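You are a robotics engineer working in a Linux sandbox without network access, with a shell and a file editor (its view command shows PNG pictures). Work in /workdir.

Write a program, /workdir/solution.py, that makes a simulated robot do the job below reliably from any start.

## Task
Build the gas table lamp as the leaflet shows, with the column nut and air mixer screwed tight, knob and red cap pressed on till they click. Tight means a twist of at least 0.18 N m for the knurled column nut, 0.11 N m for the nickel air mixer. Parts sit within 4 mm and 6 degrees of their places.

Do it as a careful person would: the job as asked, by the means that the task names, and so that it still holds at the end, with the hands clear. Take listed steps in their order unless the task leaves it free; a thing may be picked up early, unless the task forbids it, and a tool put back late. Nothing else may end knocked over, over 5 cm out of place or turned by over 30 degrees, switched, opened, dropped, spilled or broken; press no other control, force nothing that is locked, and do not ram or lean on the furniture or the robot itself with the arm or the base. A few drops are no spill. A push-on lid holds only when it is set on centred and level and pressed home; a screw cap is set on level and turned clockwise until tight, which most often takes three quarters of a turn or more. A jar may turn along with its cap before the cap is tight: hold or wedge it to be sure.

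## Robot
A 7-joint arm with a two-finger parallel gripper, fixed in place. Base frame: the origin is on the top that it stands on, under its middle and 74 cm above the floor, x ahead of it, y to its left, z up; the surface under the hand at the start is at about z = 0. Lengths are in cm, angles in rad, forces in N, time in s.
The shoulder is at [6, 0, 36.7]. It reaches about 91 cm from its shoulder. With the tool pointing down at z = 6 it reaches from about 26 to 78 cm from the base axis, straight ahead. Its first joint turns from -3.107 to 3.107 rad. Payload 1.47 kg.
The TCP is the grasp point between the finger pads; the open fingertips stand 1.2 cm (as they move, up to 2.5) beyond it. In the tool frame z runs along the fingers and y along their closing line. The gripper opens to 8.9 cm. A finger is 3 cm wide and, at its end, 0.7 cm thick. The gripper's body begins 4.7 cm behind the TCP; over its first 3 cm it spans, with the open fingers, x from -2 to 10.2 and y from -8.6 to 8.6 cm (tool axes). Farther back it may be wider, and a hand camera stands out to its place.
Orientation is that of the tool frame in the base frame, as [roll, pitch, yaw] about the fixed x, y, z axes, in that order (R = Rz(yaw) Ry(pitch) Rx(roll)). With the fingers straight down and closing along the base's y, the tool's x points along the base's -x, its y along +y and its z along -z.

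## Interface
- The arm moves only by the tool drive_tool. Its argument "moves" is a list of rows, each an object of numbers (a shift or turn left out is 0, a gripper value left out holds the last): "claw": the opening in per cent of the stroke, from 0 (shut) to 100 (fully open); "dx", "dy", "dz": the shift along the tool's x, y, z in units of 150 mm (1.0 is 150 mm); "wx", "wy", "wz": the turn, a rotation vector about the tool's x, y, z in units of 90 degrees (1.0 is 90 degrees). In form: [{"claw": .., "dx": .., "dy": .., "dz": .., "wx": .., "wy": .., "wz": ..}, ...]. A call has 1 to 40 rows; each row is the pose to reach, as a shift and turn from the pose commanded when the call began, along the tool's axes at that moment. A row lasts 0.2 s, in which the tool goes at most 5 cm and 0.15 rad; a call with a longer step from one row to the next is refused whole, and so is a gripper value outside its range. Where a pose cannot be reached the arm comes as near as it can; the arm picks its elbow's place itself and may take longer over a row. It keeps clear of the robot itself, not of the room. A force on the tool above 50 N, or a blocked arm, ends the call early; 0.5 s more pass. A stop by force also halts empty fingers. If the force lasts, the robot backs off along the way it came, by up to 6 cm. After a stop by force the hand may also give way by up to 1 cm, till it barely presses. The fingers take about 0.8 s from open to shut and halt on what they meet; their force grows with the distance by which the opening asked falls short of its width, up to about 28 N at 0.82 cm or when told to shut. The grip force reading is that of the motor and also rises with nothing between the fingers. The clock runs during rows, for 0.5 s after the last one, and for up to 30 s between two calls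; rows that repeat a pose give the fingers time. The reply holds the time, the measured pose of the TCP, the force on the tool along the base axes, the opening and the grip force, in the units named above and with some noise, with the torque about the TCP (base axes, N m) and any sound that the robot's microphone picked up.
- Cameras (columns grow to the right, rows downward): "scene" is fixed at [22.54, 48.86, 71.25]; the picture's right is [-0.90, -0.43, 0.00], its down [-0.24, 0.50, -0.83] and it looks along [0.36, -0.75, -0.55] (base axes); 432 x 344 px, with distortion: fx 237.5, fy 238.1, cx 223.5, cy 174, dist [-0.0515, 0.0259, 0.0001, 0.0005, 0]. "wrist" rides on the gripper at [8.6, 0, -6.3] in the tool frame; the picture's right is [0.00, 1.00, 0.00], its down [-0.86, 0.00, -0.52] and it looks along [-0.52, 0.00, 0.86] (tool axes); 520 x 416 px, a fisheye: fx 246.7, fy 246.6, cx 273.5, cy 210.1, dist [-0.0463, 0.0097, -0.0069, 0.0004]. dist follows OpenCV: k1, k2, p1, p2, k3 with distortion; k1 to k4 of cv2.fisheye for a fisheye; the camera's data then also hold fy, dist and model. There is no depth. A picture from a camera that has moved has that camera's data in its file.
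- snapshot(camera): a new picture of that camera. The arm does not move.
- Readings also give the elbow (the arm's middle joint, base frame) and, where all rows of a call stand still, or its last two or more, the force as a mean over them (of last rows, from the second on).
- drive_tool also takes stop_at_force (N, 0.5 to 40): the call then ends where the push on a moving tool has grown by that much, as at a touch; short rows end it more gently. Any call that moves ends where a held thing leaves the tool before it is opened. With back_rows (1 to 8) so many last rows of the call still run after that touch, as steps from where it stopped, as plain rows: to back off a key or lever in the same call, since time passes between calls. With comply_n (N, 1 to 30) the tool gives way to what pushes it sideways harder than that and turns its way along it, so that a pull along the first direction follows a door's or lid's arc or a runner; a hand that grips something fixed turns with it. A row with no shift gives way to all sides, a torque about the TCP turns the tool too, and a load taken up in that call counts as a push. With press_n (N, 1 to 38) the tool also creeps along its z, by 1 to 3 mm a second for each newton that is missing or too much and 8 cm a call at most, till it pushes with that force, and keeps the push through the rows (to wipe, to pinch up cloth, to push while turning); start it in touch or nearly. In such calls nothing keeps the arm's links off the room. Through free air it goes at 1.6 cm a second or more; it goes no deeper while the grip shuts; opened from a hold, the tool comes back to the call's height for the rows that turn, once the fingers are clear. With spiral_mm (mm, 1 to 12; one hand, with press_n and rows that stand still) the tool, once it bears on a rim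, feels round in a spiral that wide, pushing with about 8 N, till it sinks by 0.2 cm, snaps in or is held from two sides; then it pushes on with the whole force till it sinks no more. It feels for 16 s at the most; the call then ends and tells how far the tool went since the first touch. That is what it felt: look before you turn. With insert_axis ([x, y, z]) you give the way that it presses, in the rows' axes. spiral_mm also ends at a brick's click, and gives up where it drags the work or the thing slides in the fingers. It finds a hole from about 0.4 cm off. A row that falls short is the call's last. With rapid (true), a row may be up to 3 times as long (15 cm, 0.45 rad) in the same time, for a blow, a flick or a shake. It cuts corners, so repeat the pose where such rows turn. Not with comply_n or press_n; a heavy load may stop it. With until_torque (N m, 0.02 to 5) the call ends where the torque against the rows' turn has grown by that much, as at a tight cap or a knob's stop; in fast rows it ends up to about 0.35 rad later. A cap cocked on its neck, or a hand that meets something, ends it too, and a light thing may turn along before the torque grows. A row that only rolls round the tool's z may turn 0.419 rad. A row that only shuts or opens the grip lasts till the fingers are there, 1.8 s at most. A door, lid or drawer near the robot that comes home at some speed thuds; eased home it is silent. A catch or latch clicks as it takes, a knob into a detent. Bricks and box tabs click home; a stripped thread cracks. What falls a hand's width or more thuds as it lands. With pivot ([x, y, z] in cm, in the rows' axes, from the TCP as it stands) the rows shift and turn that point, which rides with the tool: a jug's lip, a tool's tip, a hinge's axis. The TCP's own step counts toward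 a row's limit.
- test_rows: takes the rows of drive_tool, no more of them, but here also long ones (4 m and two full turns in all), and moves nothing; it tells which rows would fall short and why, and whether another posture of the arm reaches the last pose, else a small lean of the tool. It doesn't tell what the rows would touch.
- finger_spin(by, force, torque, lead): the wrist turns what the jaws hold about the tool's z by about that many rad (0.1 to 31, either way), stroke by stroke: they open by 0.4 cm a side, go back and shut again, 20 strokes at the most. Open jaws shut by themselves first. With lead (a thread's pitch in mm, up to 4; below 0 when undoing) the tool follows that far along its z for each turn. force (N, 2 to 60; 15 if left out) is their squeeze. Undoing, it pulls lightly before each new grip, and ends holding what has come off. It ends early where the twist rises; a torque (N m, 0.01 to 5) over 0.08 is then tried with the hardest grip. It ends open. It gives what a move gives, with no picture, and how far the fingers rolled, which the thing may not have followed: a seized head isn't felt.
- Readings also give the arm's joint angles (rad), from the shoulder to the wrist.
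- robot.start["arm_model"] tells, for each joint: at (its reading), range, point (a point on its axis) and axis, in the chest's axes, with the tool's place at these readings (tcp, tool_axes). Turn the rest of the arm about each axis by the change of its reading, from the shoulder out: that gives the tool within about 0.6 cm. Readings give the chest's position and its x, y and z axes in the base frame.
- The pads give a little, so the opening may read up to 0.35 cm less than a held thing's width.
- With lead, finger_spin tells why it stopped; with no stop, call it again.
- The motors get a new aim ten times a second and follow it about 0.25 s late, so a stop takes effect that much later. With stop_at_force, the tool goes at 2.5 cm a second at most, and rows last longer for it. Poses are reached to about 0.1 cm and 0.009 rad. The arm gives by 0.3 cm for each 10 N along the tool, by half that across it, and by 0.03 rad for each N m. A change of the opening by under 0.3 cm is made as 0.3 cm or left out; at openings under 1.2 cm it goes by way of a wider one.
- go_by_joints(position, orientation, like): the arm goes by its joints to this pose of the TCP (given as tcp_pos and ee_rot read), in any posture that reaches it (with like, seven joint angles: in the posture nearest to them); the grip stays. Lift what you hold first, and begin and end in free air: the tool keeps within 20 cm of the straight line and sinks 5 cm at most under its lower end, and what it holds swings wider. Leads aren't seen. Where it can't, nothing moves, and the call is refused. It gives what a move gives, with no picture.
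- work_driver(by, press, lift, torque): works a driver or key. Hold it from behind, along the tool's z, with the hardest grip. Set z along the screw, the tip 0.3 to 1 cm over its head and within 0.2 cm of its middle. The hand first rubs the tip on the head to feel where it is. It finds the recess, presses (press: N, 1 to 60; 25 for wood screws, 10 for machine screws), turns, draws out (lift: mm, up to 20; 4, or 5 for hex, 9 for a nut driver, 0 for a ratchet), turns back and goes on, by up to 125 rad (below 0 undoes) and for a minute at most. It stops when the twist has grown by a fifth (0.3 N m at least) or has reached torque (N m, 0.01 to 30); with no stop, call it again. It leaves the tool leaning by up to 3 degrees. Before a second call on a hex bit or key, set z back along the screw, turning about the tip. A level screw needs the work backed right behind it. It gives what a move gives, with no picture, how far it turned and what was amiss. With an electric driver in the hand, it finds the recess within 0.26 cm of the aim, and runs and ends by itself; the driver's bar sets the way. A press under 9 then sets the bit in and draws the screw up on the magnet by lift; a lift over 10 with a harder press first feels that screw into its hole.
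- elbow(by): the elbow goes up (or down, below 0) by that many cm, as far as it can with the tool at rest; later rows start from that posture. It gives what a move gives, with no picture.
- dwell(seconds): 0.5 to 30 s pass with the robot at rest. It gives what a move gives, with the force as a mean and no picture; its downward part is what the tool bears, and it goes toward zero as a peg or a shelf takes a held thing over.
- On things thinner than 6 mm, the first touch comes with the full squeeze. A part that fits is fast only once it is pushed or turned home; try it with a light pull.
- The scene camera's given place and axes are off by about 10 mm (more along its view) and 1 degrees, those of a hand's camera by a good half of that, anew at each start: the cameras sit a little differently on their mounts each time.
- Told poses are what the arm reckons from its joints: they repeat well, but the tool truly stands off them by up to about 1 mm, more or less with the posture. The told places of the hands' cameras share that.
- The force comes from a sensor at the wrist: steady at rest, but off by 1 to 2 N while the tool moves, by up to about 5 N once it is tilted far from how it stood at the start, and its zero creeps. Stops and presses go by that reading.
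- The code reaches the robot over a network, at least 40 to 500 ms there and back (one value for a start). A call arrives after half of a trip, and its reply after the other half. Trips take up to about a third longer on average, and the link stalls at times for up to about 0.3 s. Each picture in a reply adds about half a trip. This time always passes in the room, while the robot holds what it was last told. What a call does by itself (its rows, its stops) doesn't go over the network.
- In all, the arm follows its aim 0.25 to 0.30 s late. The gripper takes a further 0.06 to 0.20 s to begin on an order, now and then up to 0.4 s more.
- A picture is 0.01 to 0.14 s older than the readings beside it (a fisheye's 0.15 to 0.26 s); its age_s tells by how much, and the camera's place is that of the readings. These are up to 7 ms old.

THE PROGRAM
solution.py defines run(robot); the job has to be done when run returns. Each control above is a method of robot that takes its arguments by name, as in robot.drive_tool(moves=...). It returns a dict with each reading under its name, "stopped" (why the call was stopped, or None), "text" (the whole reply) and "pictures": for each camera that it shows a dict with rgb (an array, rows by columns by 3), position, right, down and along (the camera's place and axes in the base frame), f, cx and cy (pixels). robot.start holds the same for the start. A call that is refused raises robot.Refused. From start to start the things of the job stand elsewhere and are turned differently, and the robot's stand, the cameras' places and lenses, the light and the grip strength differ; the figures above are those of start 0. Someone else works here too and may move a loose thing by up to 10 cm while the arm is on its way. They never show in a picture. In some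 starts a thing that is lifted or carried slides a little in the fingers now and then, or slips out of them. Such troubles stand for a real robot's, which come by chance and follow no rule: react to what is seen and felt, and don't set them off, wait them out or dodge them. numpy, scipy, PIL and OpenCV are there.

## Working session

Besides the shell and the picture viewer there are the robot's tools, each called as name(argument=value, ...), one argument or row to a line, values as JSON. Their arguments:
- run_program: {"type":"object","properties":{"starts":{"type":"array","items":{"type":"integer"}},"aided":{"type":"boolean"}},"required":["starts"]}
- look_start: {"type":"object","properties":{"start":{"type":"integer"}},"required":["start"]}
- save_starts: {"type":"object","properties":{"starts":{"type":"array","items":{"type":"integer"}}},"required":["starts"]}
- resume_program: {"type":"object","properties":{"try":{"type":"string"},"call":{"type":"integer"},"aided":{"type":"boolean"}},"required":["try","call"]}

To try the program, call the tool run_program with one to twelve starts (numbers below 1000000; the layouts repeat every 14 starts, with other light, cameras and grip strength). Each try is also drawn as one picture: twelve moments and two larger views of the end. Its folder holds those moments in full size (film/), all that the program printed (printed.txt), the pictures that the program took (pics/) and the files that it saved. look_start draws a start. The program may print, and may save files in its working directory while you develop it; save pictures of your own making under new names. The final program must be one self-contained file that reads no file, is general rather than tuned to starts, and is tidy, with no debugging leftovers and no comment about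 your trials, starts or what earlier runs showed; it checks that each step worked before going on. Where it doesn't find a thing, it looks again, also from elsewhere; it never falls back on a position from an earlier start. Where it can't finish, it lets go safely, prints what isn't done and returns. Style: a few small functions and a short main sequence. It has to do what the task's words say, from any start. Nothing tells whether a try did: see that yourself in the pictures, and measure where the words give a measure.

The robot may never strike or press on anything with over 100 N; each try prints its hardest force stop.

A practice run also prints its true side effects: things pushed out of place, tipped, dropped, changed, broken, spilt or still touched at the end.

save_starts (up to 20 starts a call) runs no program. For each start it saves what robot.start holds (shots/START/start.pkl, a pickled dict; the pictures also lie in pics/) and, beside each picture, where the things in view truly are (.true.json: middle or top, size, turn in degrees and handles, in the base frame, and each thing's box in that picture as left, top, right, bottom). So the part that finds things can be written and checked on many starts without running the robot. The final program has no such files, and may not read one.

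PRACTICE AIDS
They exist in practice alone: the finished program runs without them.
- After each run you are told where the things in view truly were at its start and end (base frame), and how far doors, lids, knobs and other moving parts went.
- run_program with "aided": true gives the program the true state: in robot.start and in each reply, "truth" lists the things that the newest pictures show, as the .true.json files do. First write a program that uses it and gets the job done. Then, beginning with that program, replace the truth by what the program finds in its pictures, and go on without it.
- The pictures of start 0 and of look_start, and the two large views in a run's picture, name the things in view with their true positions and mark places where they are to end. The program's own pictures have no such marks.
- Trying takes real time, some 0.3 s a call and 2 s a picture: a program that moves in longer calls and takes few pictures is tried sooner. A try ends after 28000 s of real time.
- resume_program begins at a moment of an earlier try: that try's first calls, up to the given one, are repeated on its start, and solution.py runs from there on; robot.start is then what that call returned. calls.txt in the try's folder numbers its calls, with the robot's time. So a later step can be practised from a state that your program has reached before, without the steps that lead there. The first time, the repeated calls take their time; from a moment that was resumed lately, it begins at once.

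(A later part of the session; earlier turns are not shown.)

```bash
cd /workdir && cat see.py calib.py find.py plan.py; cat ed.py sm.py nt.sh kn.sh
```

```text
import collections
import contextlib
import itertools
import re

import cv2
import numpy as np
from scipy.optimize import least_squares, milp
from scipy.spatial.transform import Rotation

UP = np.array([0.0, 0.0, 1.0])
FLAT = np.eye(3)[:2]


def unit(v):
    return v / np.linalg.norm(v, axis=-1, keepdims=True)


def lattice(*axes):
    return np.stack(np.meshgrid(*axes, indexing="ij"), -1).reshape(-1, len(axes))


def around(count):
    return np.linspace(0, 2 * np.pi, count, endpoint=False)


def rims(profile):
    """Points on the circles that the corners of a half cross-section sweep."""
    return np.array([(r * np.cos(angle), r * np.sin(angle), z) for r, z in profile for angle in around(8 + int(6 * r))])


def fingertip(gap):
    """How far the fingertips stand beyond the TCP at this opening; they swing on links."""
    return np.sqrt(5.5 ** 2 - (gap / 2 - 0.9) ** 2) - 3.0


def fingers(gap):
    """The pieces of the hand that its camera sees, each as corners in tool axes."""
    half, tip = gap / 2, fingertip(gap)
    boxes = [((-1.6, 1.6), (half - 0.08, half + 1.2), (tip + 0.1, tip - 4.2)),
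             ((-2.0, 2.0), (half + 0.3, half + 3.0), (tip - 3.8, -4.7)),
             ((-2.0, 3.8), (0.0, 4.5), (-4.6, -6.0))]
    return [lattice(*box) * [1, side, 1] for box in boxes for side in (1, -1)]


class View:
    """A wrist picture, its edges, and the pose of the hand that took it."""

    def __init__(self, picture, tcp, axes, gap, mount, hidden=()):
        self.lens, self.rgb = picture, picture["rgb"]
        self.tcp, self.axes, self.gap = tcp, axes, gap
        self.fine = edge_field(self.rgb) * 1000
        self.free = np.zeros(self.fine.shape[:2], np.uint8)
        cv2.circle(self.free, (int(2 * picture["cx"]), int(2 * picture["cy"])), int(2.06 * picture["f"]), 1, -1)
        self.set_mount(mount, hidden)

    def set_mount(self, mount, hidden):
        self.eye, self.frame = self.tcp + self.axes @ mount[:3], self.axes @ Rotation.from_rotvec(mount[3:]).as_matrix()
        self.hide(*(self.tcp + corners @ self.axes.T for corners in hidden))

    def hide(self, *bodies):
        """Leave out what these convex bodies (points) cover."""
        for points in bodies:
            cv2.fillConvexPoly(self.free, cv2.convexHull(np.int32(2 * np.column_stack(self.project(points)))), 0)
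        self.fine = np.int16(np.dstack([self.fine[..., :2] * self.free[..., None], self.free * 1000.0]))
        self.coarse = cv2.GaussianBlur(self.fine, None, 2.2)

    def project(self, points):
        x, y, z = np.moveaxis(np.float32(points - self.eye) @ np.float32(self.frame), -1, 0)
        radius = np.sqrt(x * x + y * y) + 1e-9
        angle = np.arctan2(radius, z)
        scale = angle * np.polyval(np.float32([*self.lens["dist"][::-1], 1]), np.minimum(angle, 1.3) ** 2) / radius
        return self.lens["cx"] + self.lens["f"] * x * scale, self.lens["cy"] + self.lens["fy"] * y * scale

    def shows(self, point):
        return cv2.remap(self.free, *2 * np.array(self.project(point[None, None])), cv2.INTER_NEAREST).all()

    def support(self, points, tangents, shifts, coarse):
        """For each shift of a contour: the edge strength along it, and how many of its points show."""
        du, dv = np.subtract(self.project(points + 0.05 * tangents), self.project(points))
        twice = 2 * np.arctan2(du, -dv)
        u, v = self.project(points + shifts[:, None])
        found = cv2.remap(self.coarse if coarse else self.fine, 2 * u + 0.5, 2 * v + 0.5, cv2.INTER_LINEAR)
        return np.array([found[..., 0] @ np.cos(twice) + found[..., 1] @ np.sin(twice), found[..., 2].sum(1)]) / 1000


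def edge_field(rgb):
    """Edge strength (0 to 1) times cos and sin of twice the edge's direction, at double size."""
    image = cv2.resize(np.sqrt(rgb.astype(np.float32) + 20), None, fx=2, fy=2, interpolation=cv2.INTER_CUBIC)
    grey = image.mean(2, keepdims=True)
    image = cv2.GaussianBlur(grey + 1.5 * (image - grey), None, 1.2)
    gx, gy = cv2.Scharr(image, -1, 1, 0), cv2.Scharr(image, -1, 0, 1)
    xx, yy, xy = (gx * gx).sum(2), (gy * gy).sum(2), (gx * gy).sum(2)
    size = np.sqrt(xx + yy) + 1e-6
    peak = cv2.GaussianBlur(cv2.dilate(size, np.ones((7, 7))), None, 1.5)
    return np.dstack([xx - yy, 2 * xy]) / (size * (peak + 3 * np.median(size)))[..., None]


class Shape:
    """Turned pieces on one axis, given as half cross-sections; those in `among` only hide them."""

    def __init__(self, profiles, among=()):
        self.profiles, self.size = profiles, np.ptp(np.vstack(profiles), axis=0).max()
        solid = np.zeros((1400, 350), np.uint8)
        for profile in (*profiles, *among):
            cv2.fillPoly(solid, [np.int32(np.round(profile * 50))], 1)
        self.solid = cv2.erode(solid, None)

    def contour(self, eye, spacing):
        """Points and tangents of the rims and outlines that show from eye."""
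        rows = []
        for profile in self.profiles:
            steps = np.diff(profile, axis=0)
            bends = np.abs(np.diff(np.unwrap(np.arctan2(steps[:, 1], steps[:, 0]))))
            for r, z in profile[:-1][np.r_[True, bends > 0.7]]:
                rows += [(r, z, angle, 0, 0, 1) for angle in around(int(2 * np.pi * r / spacing))]
            for (r, z), (dr, dz) in zip(profile, steps):
                graze = (r + dr * (eye[2] - z) / dz) / (np.hypot(*eye[:2]) + 1e-6) if dz > 0 else 1
                count = int(np.hypot(dr, dz) / spacing + 0.7) if abs(graze) < 1 else 0
                rows += [(r + dr * t, z + dz * t, side * np.arccos(graze), dr, dz, 0)
                         for t in (np.arange(count) + 0.5) / max(count, 1) for side in (1, -1)]
        r, z, angle, dr, dz, rim = np.array(rows).T
        cos, sin = np.cos(angle + np.arctan2(eye[1], eye[0])), np.sin(angle + np.arctan2(eye[1], eye[0]))
        points = np.column_stack([r * cos, r * sin, z])
        tangents = unit(np.column_stack([dr * cos - rim * sin, dr * sin + rim * cos, dz]))
        rays = np.float32(50 * (points[:, None] + unit(eye - points)[:, None] * np.linspace(0.35, 2.8, 32)[:, None] ** 2))
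        shown = ~cv2.remap(self.solid, np.hypot(rays[..., 0], rays[..., 1]), rays[..., 2].copy(), 0).any(1)
        return points[shown], tangents[shown]


def best_shift(traces, spans, step):
    """The shift, within the spans (vectors), that lays (view, points, tangents) best on the edges."""
    counts = [max(1, round(np.linalg.norm(span) / step)) for span in spans]
    shifts = lattice(*[np.linspace(-1, 1, 2 * n + 1) for n in counts]) @ np.array(spans)
    strength, shown = sum(view.support(points, tangents, shifts, step > 0.12) for view, points, tangents in traces)
    scores = strength / np.maximum(shown, 0.5 * sum(len(points) for _, points, _ in traces))
    return shifts[scores.argmax()], scores.max()


def fit(views, shape, place, spans, steps=(0.2, 0.06, 0.015), tilt=np.eye(3)):
    """Where near place the shape's base lies, and how well its contour matches there (0 to 1)."""
    spans = np.array(spans, float)
    for step in steps:
        spacing = (0.4 if step > 0.12 else 0.15) * np.sqrt(shape.size / 2)
        contours = [shape.contour((view.eye - place) @ tilt, spacing) for view in views]
        traces = [(view, place + p @ tilt.T, t @ tilt.T) for view, (p, t) in zip(views, contours)]
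        shift, score = best_shift(traces, spans, step)
        place, spans = place + shift, unit(spans) * step
    return place, score

def rays(view, pixels):
    """Unit directions, in the camera's axes, of fisheye pixels."""
    lens = view.lens
    flat = (pixels - [lens["cx"], lens["cy"]]) / [lens["f"], lens["fy"]]
    angle = radius = np.linalg.norm(flat, axis=1, keepdims=True)
    for _ in range(8):
        angle = radius / np.polyval([*lens["dist"][::-1], 1], angle ** 2)
    return np.hstack([unit(flat) * np.sin(angle), np.cos(angle)])


def matched_rays(views):
    """Features seen twice: the two views' numbers, and the two directions."""
    sift, found, numbers, directions = cv2.SIFT_create(contrastThreshold=0.02, enable_precise_upscale=True), [], [], []
    for view in views:
        keys, looks = sift.detectAndCompute(view.rgb, view.free[::2, ::2])
        found.append((rays(view, np.array([key.pt for key in keys])), looks))
    for i, j in itertools.combinations(range(len(views)), 2):
        for best, second in cv2.BFMatcher().knnMatch(found[i][1], found[j][1], k=2):
            if best.distance < 0.75 * second.distance:
                numbers.append((i, j))
                directions.append((found[i][0][best.queryIdx], found[j][0][best.trainIdx]))
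    return np.array(numbers), np.array(directions)


def tcp_in_camera(views, mount):
    """Where the TCP lies in the camera's axes, by the outline of the open fingers."""
    picture = dict(views[0].lens, rgb=np.mean([view.rgb for view in views], 0))
    view = View(picture, np.zeros(3), np.eye(3), views[0].gap, mount)
    pad, tip = view.gap / 2 + 0.06, fingertip(view.gap) - 0.1
    edges = np.array([[(1.33, pad, tip), (-1.47, pad, tip)], [(-1.47, pad, tip), (-1.47, pad, tip - 3.5)],
                      [(1.43, pad + 0.2, tip + 0.1), (1.43, pad + 0.7, tip + 0.1)],
                      [(1.43, pad + 0.7, tip), (1.43, pad + 0.7, tip - 1.5)]])
    starts, ends = np.concatenate([edges, edges * [1, -1, 1]]).swapaxes(0, 1)
    points = np.linspace(starts, ends, 20)[2:-2].reshape(-1, 3)
    tangents, tcp = np.tile(unit(ends - starts), (16, 1)), np.zeros(3)
    for span, step in ((0.6, 0.06), (0.08, 0.01)):
        tcp = tcp + best_shift([(view, points + tcp, tangents)], span * np.eye(3), step)[0]
    return (tcp - view.eye) @ view.frame


def calibrate(views):
    """The camera's true place and turn on the hand: rays to a feature meet, the fingers show where they are."""
    numbers, directions = matched_rays(views)
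    tcps, axes = np.array([view.tcp for view in views]), np.array([view.axes for view in views])

    def misses(mount):
        a, b = np.einsum("nkij,nkj->kni", (axes @ Rotation.from_rotvec(mount[3:]).as_matrix())[numbers], directions)
        base = np.diff((tcps + axes @ mount[:3])[numbers], axis=1)[:, 0]
        spread = np.sqrt(np.sum(np.cross(base, a) ** 2 + np.cross(base, b) ** 2, 1)) + 1e-9
        return views[0].lens["f"] * np.sum(np.cross(a, b) * base, 1) / spread

    def mount_at(turn):
        return np.r_[-Rotation.from_rotvec(turn).apply(tcp), turn]

    mount = MOUNT
    for pixels in (5, 1.5, 0.5):
        mount = least_squares(misses, mount, loss="cauchy", f_scale=pixels, x_scale=[1, 1, 1, .03, .03, .03]).x
    tcp = tcp_in_camera(views, mount)
    return mount_at(least_squares(lambda turn: misses(mount_at(turn)), mount[3:], loss="cauchy", f_scale=0.5).x)

# ---------------------------------------------------------------- finding things

def standing(name):
    return Shape([PROFILES[name]] + [PROFILES["holder"]] * (name in IN_HOLDER))


def radius(name):
    return PROFILES[name][:, 0].max()


def height(name):
    return PROFILES[name][:, 1].max()


def nearest(views, place, count):
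    return sorted(views, key=lambda view: (not view.shows(place), np.linalg.norm(view.eye - place)))[:count]


def likeness(views, name, place, score):
    """About 1 where both contour and colour are those of the named thing."""
    side = PROFILES[name][:PROFILES[name][:, 1].argmax() + 1]
    r, z = (np.interp(np.linspace(0, len(side) - 1, 12), np.arange(len(side)), column) for column in (side - [0.12, 0]).T)
    samples = []
    for view in views:
        angle = np.arctan2(*(view.eye - place)[1::-1]) + np.linspace(-1.2, 1.2, 9)[:, None]
        points = place + np.stack(np.broadcast_arrays(r * np.cos(angle), r * np.sin(angle), z), -1)
        samples.append(cv2.remap(view.rgb, *view.project(points), cv2.INTER_LINEAR).reshape(-1, 3))
    red, green, blue = np.log(np.vstack(samples) + 8.0).T
    misses = (np.column_stack([red - green, green - blue, green]) - LOOKS[name][1:]) * [0.8, 0.8, 0.2]
    return 1.6 * np.tanh(score / LOOKS[name][0]) - np.linalg.norm(misses, axis=1).mean() / 2 - np.linalg.norm(np.median(misses, 0))


def sightings(views, name, spots):
    """The likeliest places of a thing within 2.5 cm of any of the spots, as (likeness, name, place)."""
    shape = standing(name)
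    for span, step, count, keep in ((2.5, 0.3, 3, 10), (0.4, 0.08, 5, 6)):
        found = []
        for spot in spots:
            near = nearest(views, spot, count)
            place, score = fit(near, shape, spot, span * FLAT, (step,))
            found.append((likeness(near, name, place, score), name, place))
        found = sorted(found, key=lambda sighting: -sighting[0])[:keep]
        spots = [place for _, _, place in found]
    return found


def clash(name, place, other, other_place):
    return name == other or np.hypot(*(place - other_place)[:2]) < radius(name) + radius(other) - 0.7


def recognise(views, names, spots, known):
    """Places for the named things: the best set of sightings that clash neither with each other nor with the known."""
    found = [sighting for name in names for sighting in sightings(views, name, spots * [1, 1, name != "foot"])
             if sighting[0] > 0.3 and not any(clash(*sighting[1:], *thing) for thing in known.items())]
    if not found:
        return {}
    rows = np.eye(len(found))
    pairs = [rows[i] + rows[j] for i, j in itertools.combinations(range(len(found)), 2) if clash(*found[i][1:], *found[j][1:])]
    chosen = milp([-merit for merit, _, _ in found], integrality=1, constraints=(np.vstack([rows, *pairs]), 0, 1)).x
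    MERITS[:] = sorted([(*f, x > 0.5) for f, x in zip(found, chosen)], key=lambda f: -f[0])  #DEBUG
    return {name: place for (_, name, place), taken in zip(found, chosen) if taken > 0.5}


def find_trays(views):
    """Outlines of the blue felt trays in the views, as corner points."""
    xs, ys = np.arange(-40, 90, 0.5), np.arange(-100, 100, 0.5)
    ground = lattice(xs, ys, [FELT]).reshape(len(xs), len(ys), 3)
    blueness, shown = [], []
    for view in views:
        pixels = np.array(view.project(ground))
        rgb = np.log(cv2.remap(cv2.blur(view.rgb, (3, 3)), *pixels, cv2.INTER_LINEAR) + 3.0)
        blueness.append(rgb[..., 2] - rgb[..., 0])
        shown.append((cv2.remap(view.free, *2 * pixels, cv2.INTER_NEAREST) > 0) & (np.linalg.norm(ground - view.eye, axis=2) < 70))
    table = np.percentile(np.array(blueness)[np.array(shown)], 60)
    votes = np.sum(np.where(blueness > table + 0.22, 2, -1) * shown, 0)
    felt = cv2.morphologyEx(np.uint8(votes > 0), cv2.MORPH_OPEN, None)
    felt = cv2.morphologyEx(felt, cv2.MORPH_CLOSE, np.ones((7, 7)))
    boxes = [cv2.minAreaRect(patch) for patch in cv2.findContours(felt, cv2.RETR_EXTERNAL, cv2.CHAIN_APPROX_SIMPLE)[0]]
    return [cv2.boxPoints(box)[:, ::-1] / 2 + [xs[0], ys[0]] for box in boxes if 40 < min(box[1]) and max(box[1]) < 76]


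def spots_within(corners, margin):
    """A 5 cm grid over the convex outline of the corners, at the felt's height."""
    outline = cv2.convexHull(np.float32(corners))
    spots = lattice(np.arange(-40, 90, 5.0), np.arange(-100, 100, 5.0), [FELT])
    return spots[[cv2.pointPolygonTest(outline, spot[:2], True) > -margin for spot in spots]]

# ---------------------------------------------------------------- choosing a grip

GRIPS = [(turn, lean) for turn in range(-150, 151, 10) for lean in range(-24, 56, 4) if lean == 0 or abs(turn) <= 50]


def hold(name, lean):
    """Where the part's base lies in tool axes when it is gripped at this lean; a flat part goes near the pads' low corner."""
    step = STEPS[name]
    across = -np.clip(lean / (18 if height(name) - step.floor < 1.4 else 45), -0.9, 0.9)
    tips = step.floor + (1.5 - abs(across)) * np.sin(np.radians(abs(lean)))
    return np.array([across, 0, fingertip(step.width)]) - tips * hand_axes(0, lean)[2]


def clearance(points, gap):
    """The least distance of points (tool axes) from fingers, knuckles, body and camera."""
    half, tip = gap / 2, fingertip(gap)
    boxes = np.array([[(-1.5, half, tip - 2), (1.5, half + 1.0, tip)], [(-1.6, half, tip - 4), (1.6, half + 1.8, tip - 2)],
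                      [(-2, half, -9), (2, half + 4.1, tip - 4.5)], [(-2, 0, -9), (3.8, 4.5, -4.7)],
                      [(-4, 0, -30), (4, 5.5, -7.7)], [(3.8, 0, -10), (10.2, 2.5, -4.7)]])
    points = np.column_stack([points[:, 0], np.abs(points[:, 1]), points[:, 2]])[:, None]
    return np.maximum(boxes[:, 0] - points, points - boxes[:, 1]).max(2).min()


def surroundings(corners):
    """Points that the hand keeps off: the robot's plate, and a funnel round the trays for whatever stands outside."""
    spots = lattice(np.arange(-40, 90, 1.5), np.arange(-110, 110, 1.5))
    outline = cv2.convexHull(np.float32(corners))
    outside = -np.array([cv2.pointPolygonTest(outline, spot, True) for spot in spots])
    funnel = np.column_stack([spots, 1.75 * (outside - 1)])[(outside > 1) & (outside < 16)]
    return np.vstack([funnel, lattice(np.linspace(0, PLATE[0], 15), np.linspace(-PLATE[1], PLATE[1], 28), [8, 10])])


def choose_grip(name, place, obstacles, choices):
    """Bearing and lean of the most upright of the (turn, lean) choices that is within reach and leaves room round the hand."""
    grips = []
    obstacles = obstacles[np.linalg.norm(obstacles - place, axis=1) < 28]
    for turn, lean in choices:
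        axes = hand_axes(azimuth(place) + turn, lean)
        tcp = place - axes @ hold(name, lean)
        if spare_reach(tcp, axes) > 0.3:
            room = clearance((obstacles - tcp) @ axes, STEPS[name].width + 1.2)
            grips.append((min(room, 1.0) - abs(lean) / 60 - 0.4 * (lean != 0) - abs(turn) / 900, azimuth(place) + turn, lean))
            ROOM[grips[-1]] = room  #DEBUG
    if not grips:
        raise Trouble("it is out of reach")
    note("grip", max(grips)[1] - azimuth(place), max(grips)[2], "room", ROOM[max(grips)])  #DEBUG
    return max(grips)[1:]
def sub(f,a,b):
    s=open(f).read(); assert s.count(a)==1,(f,a,s.count(a)); open(f,'w').write(s.replace(a,b))
def func(f,name,new):
    import re
    s=open(f).read(); m=re.search(r'^def %s\(.*?(?=^\n\n|\Z)'%name,s,re.S|re.M); assert m,name
    open(f,'w').write(s[:m.start()]+new.lstrip('\n')+s[m.end():])
import sys,re,glob
for d in sorted(sum((glob.glob(f'runs/{a}*') for a in sys.argv[1:]),[])):
    try: L=open(d+'/log.txt').read().split('\n')
    except OSError: continue
    N=[re.match(r'\* (\d+) ([a-z ]*):([a-z]+) (.*)',l) for l in L]; N=[m.groups() for m in N if m]
    num=lambda t:[float(x) for x in re.findall(r'-?\d+\.\d*|-?\d+',t)]
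    print('==',d[5:],re.sub(r'\s+',' ',next((l for l in L if l.startswith('*') and "[(" in l and ':' not in l),''))[:130])
    o=[]
    for c,n,p,t in N:
        v=num(t); n=n.split()[-1]
        if t.startswith('rest') and (abs(v[2])>.15 or abs(v[0])>.18 or abs(v[1])>.18): o.append(f'{n} rest {v}')
        if t.startswith('over seat') and (v[0]>.2 or v[0]<-.45 or v[1]<.62 or v[2]>1.17): o.append(f'{n} seat {v}')
        if t.startswith('whole') and v[3]<.33: o.append(f'{n} whole {v[3:]}')
        if t.startswith('grip') and v[2]<.3 and (n,p)!=('cover','put'): o.append(f'{n}:{p} room {v}')
        if t.startswith(('TROUBLE','search','lamp','cocked')): o.append(c+' '+n+' '+re.sub(r'\s+|array|np.float64',' ',t)[:150])
        if t.startswith('slide'): o.append(f'{c} {n} slide {v}')
        if t.startswith('doubt'): o.append(f'{c} {n} doubt {v[-1]}')
    off={}
    for c,n,p,t in N:
        if t.startswith('OFF'):
            v=num(t)[:4]
            if n not in off or max(abs(a-b)/s for a,b,s in zip(v,off[n],(.2,.2,.2,2.5)))>1: off[n]=v; o.append(f'{c} {n}:{p} OFF {v}')
    for l in L:
        if 'first touch' in l: o.append('SPIRAL '+' '.join(l.split()[:3]))
        m=re.search('heard: ([^|]*)',l)
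        if m and 'press' not in l: o.append('heard '+m[1]+' '.join(l.split()[:3]))
    print('  ','; '.join(o))
    print('   spin',[(l.split()[2][:3],round(float(re.search(r'rolled: ([\d.]+)',l)[1])),num(l.split('t=')[1])[3],'S' if 'torque asked' in l else '?' if 'stopped' in l else '') for l in L if 'rolled' in l],'press',[max([num(t)[1] for c,n,p,t in N if t.startswith('pressed') and n==k and num(t)[2]==0]+[0]) for k in('red cap','knob')])
#!/bin/bash
# notes and remarkable replies
grep -E '^\*|[0-9] [a-z]+[a-z:]* [a-z]' /workdir/runs/$1/log.txt | grep -E '^\*| g=[0-9.]+ [0-9.]+ [a-z]' | grep -E "${2:-.}" | grep -vE "${3:-zzzz}" | sed -E 's/the force on the tool changed by as much as was asked; the commanded pose now lies on the row.s line, as far along as the tool got/FSTOP/; s/ t=.* g=/ g=/; s/, / /g; s/  */ /g; s/\[ /[/g' | grep -vE 'row [0-9]+: FSTOP$' | cut -c1-${4:-400}
for r in runs/$1*; do echo -n "${r#runs/}: "; ./nt.sh ${r#runs/} '(cap|knob):.*(mate|down|rest|heard|TROUBLE|slide)|knob:.* pressed' zzz 120 | sed -E 's/^[* ]*[0-9]+ //; s/red cap/c/; s/knob/k/; s/:(press|lower|put)//; s/ pressed//; s/([ [-])0\./\1./g; s/(down [^]]*\]).*/\1/; s/g=.*heard://; s/\| stopped.*/STOP/' | tr '\n' ';' | cut -c1-1100; echo; done
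```

```bash
cd /workdir && ls runs | tail -8; grep -E 'knob:lower' runs/022*37*/log.txt | sed -E 's/ J=\[[^]]*\]//; s/ M=\[[^]]*\]//; s/the force on the tool changed by as much as was asked; the commanded pose now lies on the row.s line, as far along as the tool got/FSTOP/' | cut -c1-190 | head -50
```

```text
021_start38
021_start39
021_start40
021_start41
022_start22
022_start28
022_start35
022_start37
   105 knob:lower t=218.6 [25.63, -44.4, 7.71] [3.138, -0.14, -1.159] F=[0.4, 0.2, -0.1] g=2.55 27.2 
   106 knob:lower t=220.7 [25.59, -44.44, 7.44] [3.138, -0.14, -1.159] F=[0.3, -0.2, -0.2] g=2.55 27.7 stopped in row 5: FSTOP
* 106 knob:lower down [ 25.64 -44.6    3.21] [ 0.3 -0.2 -0.2]
   107 knob:lower t=221.8 [25.59, -44.43, 7.44] [3.138, -0.14, -1.159] F=[0.3, -0.2, 0.0] g=2.55 27.8 
   108 knob:lower t=223.1 [25.58, -44.4, 8.02] [3.138, -0.138, -1.159] F=[0.0, 0.2, 0.0] g=2.55 27.6 
   109 knob:lower t=226.0 [25.55, -44.51, 7.39] [3.135, -0.145, -1.161] F=[-0.3, -1.9, 0.6] g=2.55 27.9 stopped in row 10: FSTOP
* 109 knob:lower down [ 25.6  -44.7    2.92] [-0.3 -1.9  0.6]
   110 knob:lower t=227.2 [25.57, -44.49, 7.42] [3.136, -0.143, -1.161] F=[-0.3, -0.7, 1.0] g=2.55 27.6 
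   111 knob:lower t=228.4 [25.49, -44.5, 7.95] [3.136, -0.141, -1.161] F=[0.5, -0.1, -0.4] g=2.55 27.9 
   112 knob:lower t=229.8 [25.65, -44.5, 8.02] [3.136, -0.143, -1.161] F=[0.2, 0.1, -0.4] g=2.55 27.5 
   113 knob:lower t=232.7 [25.55, -44.61, 7.33] [3.134, -0.145, -1.161] F=[-0.8, -2.0, 0.7] g=2.55 27.9 stopped in row 10: FSTOP
* 113 knob:lower down [ 25.6  -44.8    2.86] [-0.8 -2.   0.7]
   114 knob:lower t=234.0 [25.52, -44.6, 7.36] [3.139, -0.141, -1.159] F=[-0.1, -0.7, 0.7] g=2.55 27.7 
   115 knob:lower t=235.2 [25.52, -44.52, 7.85] [3.141, -0.138, -1.161] F=[0.2, 0.2, -0.2] g=2.55 28.0 
   116 knob:lower t=236.6 [25.57, -44.44, 8.02] [3.141, -0.14, -1.161] F=[0.0, -0.1, -0.4] g=2.55 28.3 
   117 knob:lower t=238.0 [25.65, -44.35, 8.0] [3.141, -0.14, -1.161] F=[0.0, 0.0, -0.3] g=2.55 27.6 
   118 knob:lower t=240.6 [25.67, -44.4, 7.45] [3.141, -0.14, -1.161] F=[0.4, -0.2, 0.2] g=2.55 27.1 stopped in row 8: FSTOP
* 118 knob:lower down [ 25.74 -44.56   2.98] [ 0.4 -0.2  0.2]
   119 knob:lower t=241.8 [25.67, -44.4, 7.45] [3.141, -0.14, -1.161] F=[0.4, 0.1, 0.1] g=2.55 28.3 
   120 knob:lower t=242.9 [25.66, -44.38, 8.03] [3.141, -0.138, -1.161] F=[-0.1, 0.5, -0.4] g=2.55 27.9 
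   121 knob:lower t=244.3 [25.48, -44.44, 8.03] [3.141, -0.14, -1.161] F=[0.0, 0.3, -0.4] g=2.55 27.8 
   122 knob:lower t=247.3 [25.52, -44.58, 7.32] [3.141, -0.14, -1.161] F=[0.3, -1.0, 0.5] g=2.55 27.7 stopped in row 10: FSTOP
* 122 knob:lower down [ 25.59 -44.74   2.84] [ 0.3 -1.   0.5]
   123 knob:lower t=248.5 [25.52, -44.58, 7.33] [3.141, -0.14, -1.161] F=[0.5, -0.3, 0.4] g=2.55 28.1 
   124 knob:lower t=249.7 [25.49, -44.53, 7.93] [3.141, -0.138, -1.161] F=[-0.1, 0.2, -0.5] g=2.55 27.9 
   125 knob:lower t=251.2 [25.66, -44.55, 7.97] [3.141, -0.14, -1.161] F=[0.1, 0.5, -0.3] g=2.55 27.9 
   126 knob:lower t=252.5 [25.77, -44.61, 8.07] [3.141, -0.14, -1.161] F=[0.1, 0.2, -0.3] g=2.55 27.9 
   127 knob:lower t=254.0 [25.66, -44.52, 8.01] [3.141, -0.14, -1.161] F=[0.0, 0.1, -0.2] g=2.55 27.9 
   128 knob:lower t=255.3 [25.66, -44.52, 8.01] [3.141, -0.14, -1.161] F=[-0.1, 0.0, 0.0] g=2.55 28.3 
   129 knob:lower t=257.8 [25.69, -44.55, 7.44] [3.141, -0.14, -1.161] F=[0.1, -0.2, 0.2] g=2.55 28.3 stopped in row 8: FSTOP
* 129 knob:lower down [ 25.76 -44.71   2.96] [ 0.1 -0.2  0.2]
   130 knob:lower t=259.0 [25.69, -44.55, 7.44] [3.141, -0.14, -1.161] F=[0.0, 0.0, 0.0] g=2.55 27.7 
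   131 knob:lower t=260.3 [25.69, -44.5, 8.03] [3.141, -0.138, -1.161] F=[-0.1, -0.1, -0.5] g=2.55 27.9 
   132 knob:lower t=261.6 [25.59, -44.37, 8.02] [3.141, -0.138, -1.161] F=[0.2, -0.3, -0.7] g=2.55 28.0 
   133 knob:lower t=263.0 [25.56, -44.22, 8.0] [3.141, -0.14, -1.161] F=[0.0, -0.1, -0.6] g=2.55 27.7 
   134 knob:lower t=265.6 [25.56, -44.3, 7.43] [3.141, -0.14, -1.161] F=[0.2, -0.4, 0.1] g=2.55 28.4 stopped in row 8: FSTOP
* 134 knob:lower down [ 25.63 -44.46   2.95] [ 0.2 -0.4  0.1]
   135 knob:lower t=266.8 [25.55, -44.29, 7.43] [3.141, -0.14, -1.161] F=[0.1, -0.5, 0.0] g=2.55 27.8 
   136 knob:lower t=268.0 [25.56, -44.22, 8.02] [3.141, -0.138, -1.161] F=[0.1, 0.1, -0.2] g=2.55 28.0 
   137 knob:lower t=269.7 [25.44, -44.69, 8.04] [3.141, -0.14, -1.161] F=[-0.1, 0.1, -0.2] g=2.55 27.2 
   138 knob:lower t=271.1 [25.56, -44.67, 8.02] [3.141, -0.14, -1.161] F=[0.0, 0.1, -0.4] g=2.55 27.8 
   139 knob:lower t=272.5 [25.45, -44.62, 7.99] [3.141, -0.14, -1.161] F=[0.2, 0.0, -0.4] g=2.55 28.4 
   140 knob:lower t=275.6 [25.5, -44.7, 7.15] [3.141, -0.14, -1.161] F=[0.7, -1.1, -0.3] g=2.55 28.1 stopped in row 11: FSTOP
* 140 knob:lower down [ 25.57 -44.86   2.67] [ 0.7 -1.1 -0.3]
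   141 knob:lower t=276.7 [25.5, -44.71, 7.17] [3.141, -0.14, -1.161] F=[0.4, -0.6, -0.3] g=2.55 27.9 
   142 knob:lower t=278.3 [25.51, -44.76, 7.04] [3.141, -0.14, -1.161] F=[0.1, 0.3, 3.0] g=2.55 27.9 
* 142 knob:lower pressed 0.76 3.00 0 [ 0.01 -0.05] [0.1 0.3]
   143 knob:lower t=279.9 [25.53, -44.79, 6.97] [-3.14, -0.143, -1.163] F=[0.3, 0.3, 5.9] g=2.55 28.2 
* 143 knob:lower pressed 0.69 5.90 0 [ 0.03 -0.08] [0.3 0.3]
   144 knob:lower t=281.6 [25.51, -44.76, 6.71] [3.141, -0.143, -1.163] F=[0.5, 0.1, 5.4] g=2.55 28.5 
```

run_program(
  starts=[42,43,44,45,46,47,48,49,50,51],
  aided=true,
)

```text
start 42: the program ran to its end; ended at 1143 s after 541 calls; force stops 0; side effects: none; picture: runs/023_start42/film.png
truly, at the start (base frame, cm): table lamp foot middle [33.2, -40.5, 5.1], turned -91.0 degrees; brass foot cover middle [19.0, -22.6, 1.6], turned -97.0 degrees; bronze spindle middle [19.2, -53.7, 1.9], turned -90.0 degrees; blue china ball middle [33.3, -61.0, 2.4], turned -90.0 degrees; copper collar middle [19.2, -60.3, 1.4], turned -90.0 degrees; air shutter ring middle [26.2, -60.3, 1.7], turned -90.0 degrees; blued mixing tube middle [40.1, -73.6, 3.3], turned -90.0 degrees; pierced gallery middle [29.0, -23.7, 1.8], turned -97.0 degrees; bronze burner head middle [26.2, -66.9, 1.9], turned -90.0 degrees; white lamp mantle middle [33.1, -73.6, 3.4], turned -90.0 degrees; shade carrier middle [23.1, -8.6, 1.5], turned -97.0 degrees; glass chimney middle [40.9, -62.4, 5.9], turned -90.0 degrees; green glass shade middle [38.2, -10.4, 4.3], turned -97.0 degrees; nickel shade crown middle [38.9, -24.9, 1.5], turned -97.0 degrees; copper smoke cowl middle [36.7, -53.8, 2.5], turned -90.0 degrees; knurled column nut middle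 [19.2, -66.9, 2.2], turned -90.0 degrees
truly, at the end (base frame, cm): table lamp foot middle [33.2, -40.5, 5.1], turned -91.0 degrees; brass foot cover middle [33.2, -39.0, 2.3], turned -111.0 degrees; white lamp mantle middle [33.3, -39.1, 19.1], turned -115.0 degrees; shade carrier middle [33.3, -39.1, 15.6], turned -125.0 degrees; glass chimney middle [33.4, -39.1, 20.1], turned -84.0 degrees; green glass shade middle [33.3, -39.0, 18.7], turned -134.0 degrees; nickel shade crown middle [33.4, -39.0, 21.8], turned -95.0 degrees; copper smoke cowl middle [33.4, -39.1, 25.9], turned -86.0 degrees; black gas knob middle [33.1, -45.2, 3.2], turned -70.0 degrees; gas table lamp leaflet middle [57.0, -39.0, 13.3], turned -90.0 degrees

start 43: the program ran to its end; ended at 1098 s after 553 calls; force stops 0; side effects: none; picture: runs/023_start43/film.png
truly, at the start (base frame, cm): table lamp foot middle [33.4, -39.5, 5.1], turned -97.0 degrees; brass foot cover middle [20.6, -21.7, 1.6], turned -90.0 degrees; bronze spindle middle [20.8, -54.7, 1.9], turned -89.0 degrees; blue china ball middle [35.1, -61.5, 2.4], turned -89.0 degrees; copper collar middle [21.0, -61.3, 1.4], turned -89.0 degrees; air shutter ring middle [28.0, -61.1, 1.7], turned -89.0 degrees; blued mixing tube middle [42.3, -74.0, 3.3], turned -89.0 degrees; pierced gallery middle [30.6, -21.8, 1.8], turned -90.0 degrees; bronze burner head middle [28.1, -67.7, 1.9], turned -89.0 degrees; white lamp mantle middle [35.3, -74.1, 3.4], turned -89.0 degrees; shade carrier middle [23.1, -7.4, 1.5], turned -90.0 degrees; glass chimney middle [42.7, -62.8, 5.9], turned -89.0 degrees; green glass shade middle [38.3, -7.5, 4.3], turned -90.0 degrees; nickel shade crown middle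 [40.6, -21.8, 1.5], turned -90.0 degrees; copper smoke cowl middle [38.3, -54.3, 2.5], turned -89.0 degrees; knurled column nut middle [21.1, -67.9, 2.2], turned -89.0 degrees
truly, at the end (base frame, cm): table lamp foot middle [33.4, -39.5, 5.1], turned -96.0 degrees; brass foot cover middle [33.5, -38.1, 2.3], turned -88.0 degrees; blue china ball middle [33.6, -38.1, 6.5], turned 32.0 degrees; white lamp mantle middle [33.5, -38.2, 19.1], turned -145.0 degrees; shade carrier middle [33.6, -38.2, 15.6], turned -101.0 degrees; glass chimney middle [33.6, -38.1, 20.1], turned -83.0 degrees; green glass shade middle [33.6, -38.1, 18.7], turned -131.0 degrees; nickel shade crown middle [33.6, -38.1, 21.8], turned -93.0 degrees; copper smoke cowl middle [33.7, -38.1, 25.9], turned -84.0 degrees; black gas knob middle [32.8, -44.3, 3.2], turned -78.0 degrees; gas table lamp leaflet middle [57.0, -39.0, 13.3], turned -90.0 degrees

start 44: the program ran to its end; ended at 1101 s after 517 calls; force stops 0; side effects: none; picture: runs/023_start44/film.png
truly, at the start (base frame, cm): table lamp foot middle [34.1, -39.3, 5.1], turned -97.0 degrees; brass foot cover middle [21.4, -22.3, 1.6], turned -89.0 degrees; bronze spindle middle [20.6, -54.7, 1.9], turned -92.0 degrees; blue china ball middle [34.5, -62.4, 2.4], turned -92.0 degrees; copper collar middle [20.4, -61.3, 1.4], turned -92.0 degrees; air shutter ring middle [27.4, -61.5, 1.7], turned -92.0 degrees; blued mixing tube middle [40.9, -75.2, 3.3], turned -92.0 degrees; pierced gallery middle [31.4, -22.1, 1.8], turned -89.0 degrees; bronze burner head middle [27.2, -68.1, 1.9], turned -92.0 degrees; white lamp mantle middle [33.9, -74.9, 3.4], turned -92.0 degrees; shade carrier middle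 [23.5, -7.9, 1.5], turned -89.0 degrees; glass chimney middle [42.0, -64.0, 5.9], turned -92.0 degrees; green glass shade middle [38.7, -7.7, 4.3], turned -89.0 degrees; nickel shade crown middle [41.4, -21.9, 1.5], turned -89.0 degrees; copper smoke cowl middle [38.1, -55.3, 2.5], turned -92.0 degrees; knurled column nut middle [20.2, -67.9, 2.2], turned -92.0 degrees
truly, at the end (base frame, cm): table lamp foot middle [34.1, -39.3, 5.1], turned -97.0 degrees; brass foot cover middle [34.3, -37.9, 2.3], turned -87.0 degrees; white lamp mantle middle [34.3, -37.9, 19.1], turned -166.0 degrees; shade carrier middle [34.3, -37.8, 15.6], turned -112.0 degrees; glass chimney middle [34.3, -37.8, 20.1], turned -85.0 degrees; green glass shade middle [34.3, -37.8, 18.7], turned -129.0 degrees; nickel shade crown middle [34.3, -37.8, 21.8], turned -100.0 degrees; copper smoke cowl middle [34.3, -37.8, 25.9], turned -85.0 degrees; black gas knob middle [33.6, -44.1, 3.2], turned -61.0 degrees; gas table lamp leaflet middle [57.7, -40.4, 13.3], turned -92.0 degrees

start 45: the program ran to its end; ended at 1195 s after 548 calls; force stops 0; side effects: none; picture: runs/023_start45/film.png
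truly, at the start (base frame, cm): table lamp foot middle [34.4, -38.5, 5.1], turned -82.0 degrees; brass foot cover middle [19.8, -21.5, 1.6], turned -93.0 degrees; bronze spindle middle [20.4, -53.1, 1.9], turned -93.0 degrees; blue china ball middle [34.1, -61.1, 2.4], turned -93.0 degrees; copper collar middle [20.1, -59.7, 1.4], turned -93.0 degrees; air shutter ring middle [27.1, -60.1, 1.7], turned -93.0 degrees; blued mixing tube middle [40.3, -74.0, 3.3], turned -93.0 degrees; pierced gallery middle [29.8, -22.1, 1.8], turned -93.0 degrees; bronze burner head middle [26.7, -66.7, 1.9], turned -93.0 degrees; white lamp mantle middle [33.3, -73.7, 3.4], turned -93.0 degrees; shade carrier middle [23.0, -7.4, 1.5], turned -93.0 degrees; glass chimney middle [41.6, -62.9, 5.9], turned -93.0 degrees; green glass shade middle [38.2, -8.3, 4.3], turned -93.0 degrees; nickel shade crown middle [39.8, -22.7, 1.5], turned -93.0 degrees; copper smoke cowl middle [37.9, -54.1, 2.5], turned -93.0 degrees; knurled column nut middle [19.7, -66.3, 2.2], turned -93.0 degrees
truly, at the end (base frame, cm): table lamp foot middle [34.4, -38.5, 5.1], turned -82.0 degrees; brass foot cover middle [34.2, -37.1, 2.3], turned -88.0 degrees; white lamp mantle middle [34.3, -37.1, 19.1], turned -112.0 degrees; shade carrier middle [34.3, -37.1, 15.6], turned -102.0 degrees; glass chimney middle [34.4, -37.1, 20.1], turned -85.0 degrees; green glass shade middle [34.4, -37.2, 18.7], turned -131.0 degrees; nickel shade crown middle [34.4, -37.2, 21.8], turned -92.0 degrees; copper smoke cowl middle [34.4, -37.2, 25.9], turned -86.0 degrees; black gas knob middle [35.1, -43.3, 3.2], turned -99.0 degrees; gas table lamp leaflet middle [57.8, -38.0, 13.3], turned -88.0 degrees
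collar: it slipped out of the fingers
smoke cowl: it slipped out of the fingers

start 46: the program ran to its end; ended at 1184 s after 533 calls; force stops 0; side effects: none; picture: runs/023_start46/film.png
truly, at the start (base frame, cm): table lamp foot middle [33.7, -33.4, 5.1], turned -85.0 degrees; brass foot cover middle [20.4, -18.6, 1.6], turned -90.0 degrees; bronze spindle middle [20.1, -47.9, 1.9], turned -88.0 degrees; blue china ball middle [34.4, -54.8, 2.4], turned -88.0 degrees; copper collar middle [20.3, -54.5, 1.4], turned -88.0 degrees; air shutter ring middle [27.3, -54.4, 1.7], turned -88.0 degrees; blued mixing tube middle [41.6, -67.2, 3.3], turned -88.0 degrees; pierced gallery middle [30.4, -18.5, 1.8], turned -90.0 degrees; bronze burner head middle [27.4, -60.9, 1.9], turned -88.0 degrees; white lamp mantle middle [34.6, -67.4, 3.4], turned -88.0 degrees; shade carrier middle [22.7, -4.3, 1.5], turned -90.0 degrees; glass chimney middle [42.0, -56.0, 5.9], turned -88.0 degrees; green glass shade middle [37.9, -4.2, 4.3], turned -90.0 degrees; nickel shade crown middle [40.4, -18.5, 1.5], turned -90.0 degrees; copper smoke cowl middle [37.6, -47.5, 2.5], turned -88.0 degrees; knurled column nut middle [20.4, -61.1, 2.2], turned -88.0 degrees
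truly, at the end (base frame, cm): table lamp foot middle [33.7, -33.4, 5.1], turned -85.0 degrees; brass foot cover middle [33.6, -32.1, 2.3], turned -85.0 degrees; blue china ball middle [33.5, -32.0, 6.5], turned 34.0 degrees; white lamp mantle middle [33.6, -32.2, 19.1], turned -101.0 degrees; shade carrier middle [33.5, -32.1, 15.6], turned -85.0 degrees; glass chimney middle [33.5, -32.1, 20.1], turned -81.0 degrees; green glass shade middle [33.5, -32.1, 18.7], turned -132.0 degrees; nickel shade crown middle [33.5, -32.1, 21.8], turned -71.0 degrees; copper smoke cowl middle [33.6, -32.2, 25.9], turned -82.0 degrees; black gas knob middle [34.1, -38.2, 3.2], turned -114.0 degrees; gas table lamp leaflet middle [57.7, -34.0, 13.3], turned -91.0 degrees

start 47: the program ran to its end; ended at 1066 s after 527 calls; force stops 0; side effects: none; picture: runs/023_start47/film.png
truly, at the start (base frame, cm): table lamp foot middle [31.1, -38.9, 5.1], turned -85.0 degrees; brass foot cover middle [21.3, -22.3, 1.6], turned -88.0 degrees; bronze spindle middle [21.3, -54.0, 1.9], turned -90.0 degrees; blue china ball middle [35.4, -61.2, 2.4], turned -90.0 degrees; copper collar middle [21.3, -60.6, 1.4], turned -90.0 degrees; air shutter ring middle [28.3, -60.6, 1.7], turned -90.0 degrees; blued mixing tube middle [42.3, -73.8, 3.3], turned -90.0 degrees; pierced gallery middle [31.3, -21.9, 1.8], turned -88.0 degrees; bronze burner head middle [28.3, -67.2, 1.9], turned -90.0 degrees; white lamp mantle middle [35.3, -73.8, 3.4], turned -90.0 degrees; shade carrier middle [23.2, -7.9, 1.5], turned -88.0 degrees; glass chimney middle [43.0, -62.6, 5.9], turned -90.0 degrees; green glass shade middle [38.4, -7.4, 4.3], turned -88.0 degrees; nickel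 shade crown middle [41.3, -21.6, 1.5], turned -88.0 degrees; copper smoke cowl middle [38.8, -54.0, 2.5], turned -90.0 degrees; knurled column nut middle [21.3, -67.2, 2.2], turned -90.0 degrees
truly, at the end (base frame, cm): table lamp foot middle [31.1, -38.9, 5.1], turned -85.0 degrees; brass foot cover middle [31.0, -37.5, 2.3], turned -91.0 degrees; blue china ball middle [31.0, -37.5, 6.5], turned 27.0 degrees; white lamp mantle middle [30.9, -37.6, 19.1], turned -149.0 degrees; shade carrier middle [31.0, -37.5, 15.6], turned -120.0 degrees; glass chimney middle [31.0, -37.4, 20.1], turned -87.0 degrees; green glass shade middle [31.1, -37.4, 18.7], turned -131.0 degrees; nickel shade crown middle [31.1, -37.4, 21.8], turned -53.0 degrees; copper smoke cowl middle [31.1, -37.4, 25.9], turned -87.0 degrees; black gas knob middle [31.5, -43.6, 3.2], turned -72.0 degrees; gas table lamp leaflet middle [58.3, -38.6, 13.3], turned -90.0 degrees

start 48: the program ran to its end; ended at 1156 s after 572 calls; force stops 1, the hardest at 50 N; side effects: none; picture: runs/023_start48/film.png
truly, at the start (base frame, cm): table lamp foot middle [32.8, -38.2, 5.1], turned -92.0 degrees; brass foot cover middle [21.4, -21.4, 1.6], turned -89.0 degrees; bronze spindle middle [19.9, -53.4, 1.9], turned -87.0 degrees; blue china ball middle [34.4, -59.8, 2.4], turned -87.0 degrees; copper collar middle [20.3, -60.0, 1.4], turned -87.0 degrees; air shutter ring middle [27.3, -59.6, 1.7], turned -87.0 degrees; blued mixing tube middle [42.1, -72.0, 3.3], turned -87.0 degrees; pierced gallery middle [31.4, -21.2, 1.8], turned -89.0 degrees; bronze burner head middle [27.7, -66.2, 1.9], turned -87.0 degrees; white lamp mantle middle [35.1, -72.4, 3.4],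 turned -87.0 degrees; shade carrier middle [23.6, -7.1, 1.5], turned -89.0 degrees; glass chimney middle [42.1, -60.7, 5.9], turned -87.0 degrees; green glass shade middle [38.8, -6.8, 4.3], turned -89.0 degrees; nickel shade crown middle [41.4, -21.1, 1.5], turned -89.0 degrees; copper smoke cowl middle [37.4, -52.4, 2.5], turned -87.0 degrees; knurled column nut middle [20.7, -66.6, 2.2], turned -87.0 degrees
truly, at the end (base frame, cm): table lamp foot middle [32.8, -38.2, 5.1], turned -92.0 degrees; brass foot cover middle [32.8, -36.8, 2.3], turned -87.0 degrees; blue china ball middle [32.8, -36.8, 6.5], turned 30.0 degrees; white lamp mantle middle [32.8, -36.8, 19.1], turned -110.0 degrees; shade carrier middle [32.9, -36.8, 15.6], turned -101.0 degrees; glass chimney middle [32.9, -36.8, 20.1], turned -81.0 degrees; green glass shade middle [32.9, -36.8, 18.7], turned -129.0 degrees; nickel shade crown middle [32.9, -36.8, 21.8], turned -92.0 degrees; copper smoke cowl middle [32.9, -36.7, 25.9], turned -82.0 degrees; black gas knob middle [32.6, -43.0, 3.2], turned -69.0 degrees; gas table lamp leaflet middle [57.9, -40.8, 13.3], turned -90.0 degrees

start 49: the program ran to its end; ended at 1118 s after 509 calls; force stops 0; side effects: none; picture: runs/023_start49/film.png
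truly, at the start (base frame, cm): table lamp foot middle [34.3, -39.3, 5.1], turned -84.0 degrees; brass foot cover middle [20.5, -21.6, 1.6], turned -90.0 degrees; bronze spindle middle [21.3, -54.0, 1.9], turned -90.0 degrees; blue china ball middle [35.4, -61.2, 2.4], turned -90.0 degrees; copper collar middle [21.3, -60.6, 1.4], turned -90.0 degrees; air shutter ring middle [28.3, -60.6, 1.7], turned -90.0 degrees; blued mixing tube middle [42.3, -73.8, 3.3], turned -90.0 degrees; pierced gallery middle [30.5, -21.6, 1.8], turned -90.0 degrees; bronze burner head middle [28.3, -67.2, 1.9], turned -90.0 degrees; white lamp mantle middle [35.3, -73.8, 3.4], turned -90.0 degrees; shade carrier middle [23.0, -7.3, 1.5], turned -90.0 degrees; glass chimney middle [43.0, -62.6, 5.9], turned -90.0 degrees; green glass shade middle [38.2, -7.4, 4.3], turned -90.0 degrees; nickel shade crown middle [40.5, -21.7, 1.5], turned -90.0 degrees; copper smoke cowl middle [38.8, -54.0, 2.5], turned -90.0 degrees; knurled column nut middle [21.3, -67.2, 2.2], turned -90.0 degrees
truly, at the end (base frame, cm): table lamp foot middle [34.3, -39.3, 5.1], turned -84.0 degrees; white lamp mantle middle [34.3, -37.9, 19.1], turned -165.0 degrees; shade carrier middle [34.3, -37.9, 15.6], turned -101.0 degrees; glass chimney middle [34.3, -37.8, 20.1], turned -84.0 degrees; green glass shade middle [34.4, -37.9, 18.7], turned -131.0 degrees; nickel shade crown middle [34.4, -37.9, 21.8], turned -102.0 degrees; copper smoke cowl middle [34.4, -37.9, 25.9], turned -84.0 degrees; black gas knob middle [34.8, -44.0, 3.2], turned -59.0 degrees; gas table lamp leaflet middle [57.8, -37.6, 13.3], turned -88.0 degrees

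start 50: the program ran to its end; ended at 1329 s after 539 calls; force stops 0; side effects: none; picture: runs/023_start50/film.png
truly, at the start (base frame, cm): table lamp foot middle [34.0, -38.9, 5.1], turned -101.0 degrees; brass foot cover middle [21.3, -22.8, 1.6], turned -85.0 degrees; bronze spindle middle [21.3, -54.0, 1.9], turned -90.0 degrees; blue china ball middle [35.4, -61.2, 2.4], turned -90.0 degrees; copper collar middle [21.3, -60.6, 1.4], turned -90.0 degrees; air shutter ring middle [28.3, -60.6, 1.7], turned -90.0 degrees; blued mixing tube middle [42.3, -73.8, 3.3], turned -90.0 degrees; pierced gallery middle [31.3, -22.0, 1.8], turned -85.0 degrees; bronze burner head middle [28.3, -67.2, 1.9], turned -90.0 degrees; white lamp mantle middle [35.3, -73.8, 3.4], turned -90.0 degrees; shade carrier middle [22.5, -8.4, 1.5], turned -85.0 degrees; glass chimney middle [43.0, -62.6, 5.9], turned -90.0 degrees; green glass shade middle [37.6, -7.1, 4.3], turned -85.0 degrees; nickel shade crown middle [41.2, -21.1, 1.5], turned -85.0 degrees; copper smoke cowl middle [38.8, -54.0, 2.5], turned -90.0 degrees; knurled column nut middle [21.3, -67.2, 2.2], turned -90.0 degrees
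truly, at the end (base frame, cm): table lamp foot middle [34.0, -38.9, 5.1], turned -101.0 degrees; brass foot cover middle [34.2, -37.5, 2.3], turned -85.0 degrees; white lamp mantle middle [34.3, -37.5, 19.1], turned -172.0 degrees; shade carrier middle [34.3, -37.5, 15.6], turned -101.0 degrees; glass chimney middle [34.4, -37.6, 20.1], turned -83.0 degrees; green glass shade middle [34.4, -37.6, 18.7], turned -125.0 degrees; nickel shade crown middle [34.4, -37.6, 21.8], turned -90.0 degrees; copper smoke cowl middle [34.4, -37.6, 25.9], turned -84.0 degrees; black gas knob middle [33.1, -43.6, 3.2], turned -70.0 degrees; gas table lamp leaflet middle [57.7, -40.8, 13.3], turned -90.0 degrees
shade crown: it slipped out of the fingers

start 51: the program ran to its end; ended at 1124 s after 527 calls; force stops 0; side effects: none; picture: runs/023_start51/film.png
truly, at the start (base frame, cm): table lamp foot middle [25.8, -40.0, 5.1], turned -93.0 degrees; brass foot cover middle [16.8, -22.8, 1.6], turned -90.0 degrees; bronze spindle middle [16.3, -54.0, 1.9], turned -90.0 degrees; blue china ball middle [30.4, -61.2, 2.4], turned -90.0 degrees; copper collar middle [16.3, -60.6, 1.4], turned -90.0 degrees; air shutter ring middle [23.3, -60.6, 1.7], turned -90.0 degrees; blued mixing tube middle [37.3, -73.8, 3.3], turned -90.0 degrees; pierced gallery middle [26.8, -22.8, 1.8], turned -90.0 degrees; bronze burner head middle [23.3, -67.2, 1.9], turned -90.0 degrees; white lamp mantle middle [30.3, -73.8, 3.4], turned -90.0 degrees; shade carrier middle [19.2, -8.5, 1.5], turned -90.0 degrees; glass chimney middle [38.0, -62.6, 5.9], turned -90.0 degrees; green glass shade middle [34.4, -8.5, 4.3], turned -90.0 degrees; nickel shade crown middle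 [36.8, -22.8, 1.5], turned -90.0 degrees; copper smoke cowl middle [33.8, -54.0, 2.5], turned -90.0 degrees; knurled column nut middle [16.3, -67.2, 2.2], turned -90.0 degrees
truly, at the end (base frame, cm): table lamp foot middle [25.7, -39.9, 5.1], turned -94.0 degrees; brass foot cover middle [25.8, -38.6, 2.3], turned -89.0 degrees; blue china ball middle [25.8, -38.6, 6.5], turned 26.0 degrees; white lamp mantle middle [25.9, -38.6, 19.1], turned -71.0 degrees; shade carrier middle [25.8, -38.5, 15.6], turned -131.0 degrees; glass chimney middle [25.9, -38.5, 20.1], turned -90.0 degrees; green glass shade middle [25.9, -38.6, 18.7], turned -136.0 degrees; nickel shade crown middle [25.9, -38.6, 21.8], turned -107.0 degrees; copper smoke cowl middle [25.9, -38.6, 25.9], turned -90.0 degrees; black gas knob middle [25.4, -44.7, 3.2], turned -77.0 degrees; gas table lamp leaflet middle [52.6, -40.5, 13.3], turned -89.0 degrees
```

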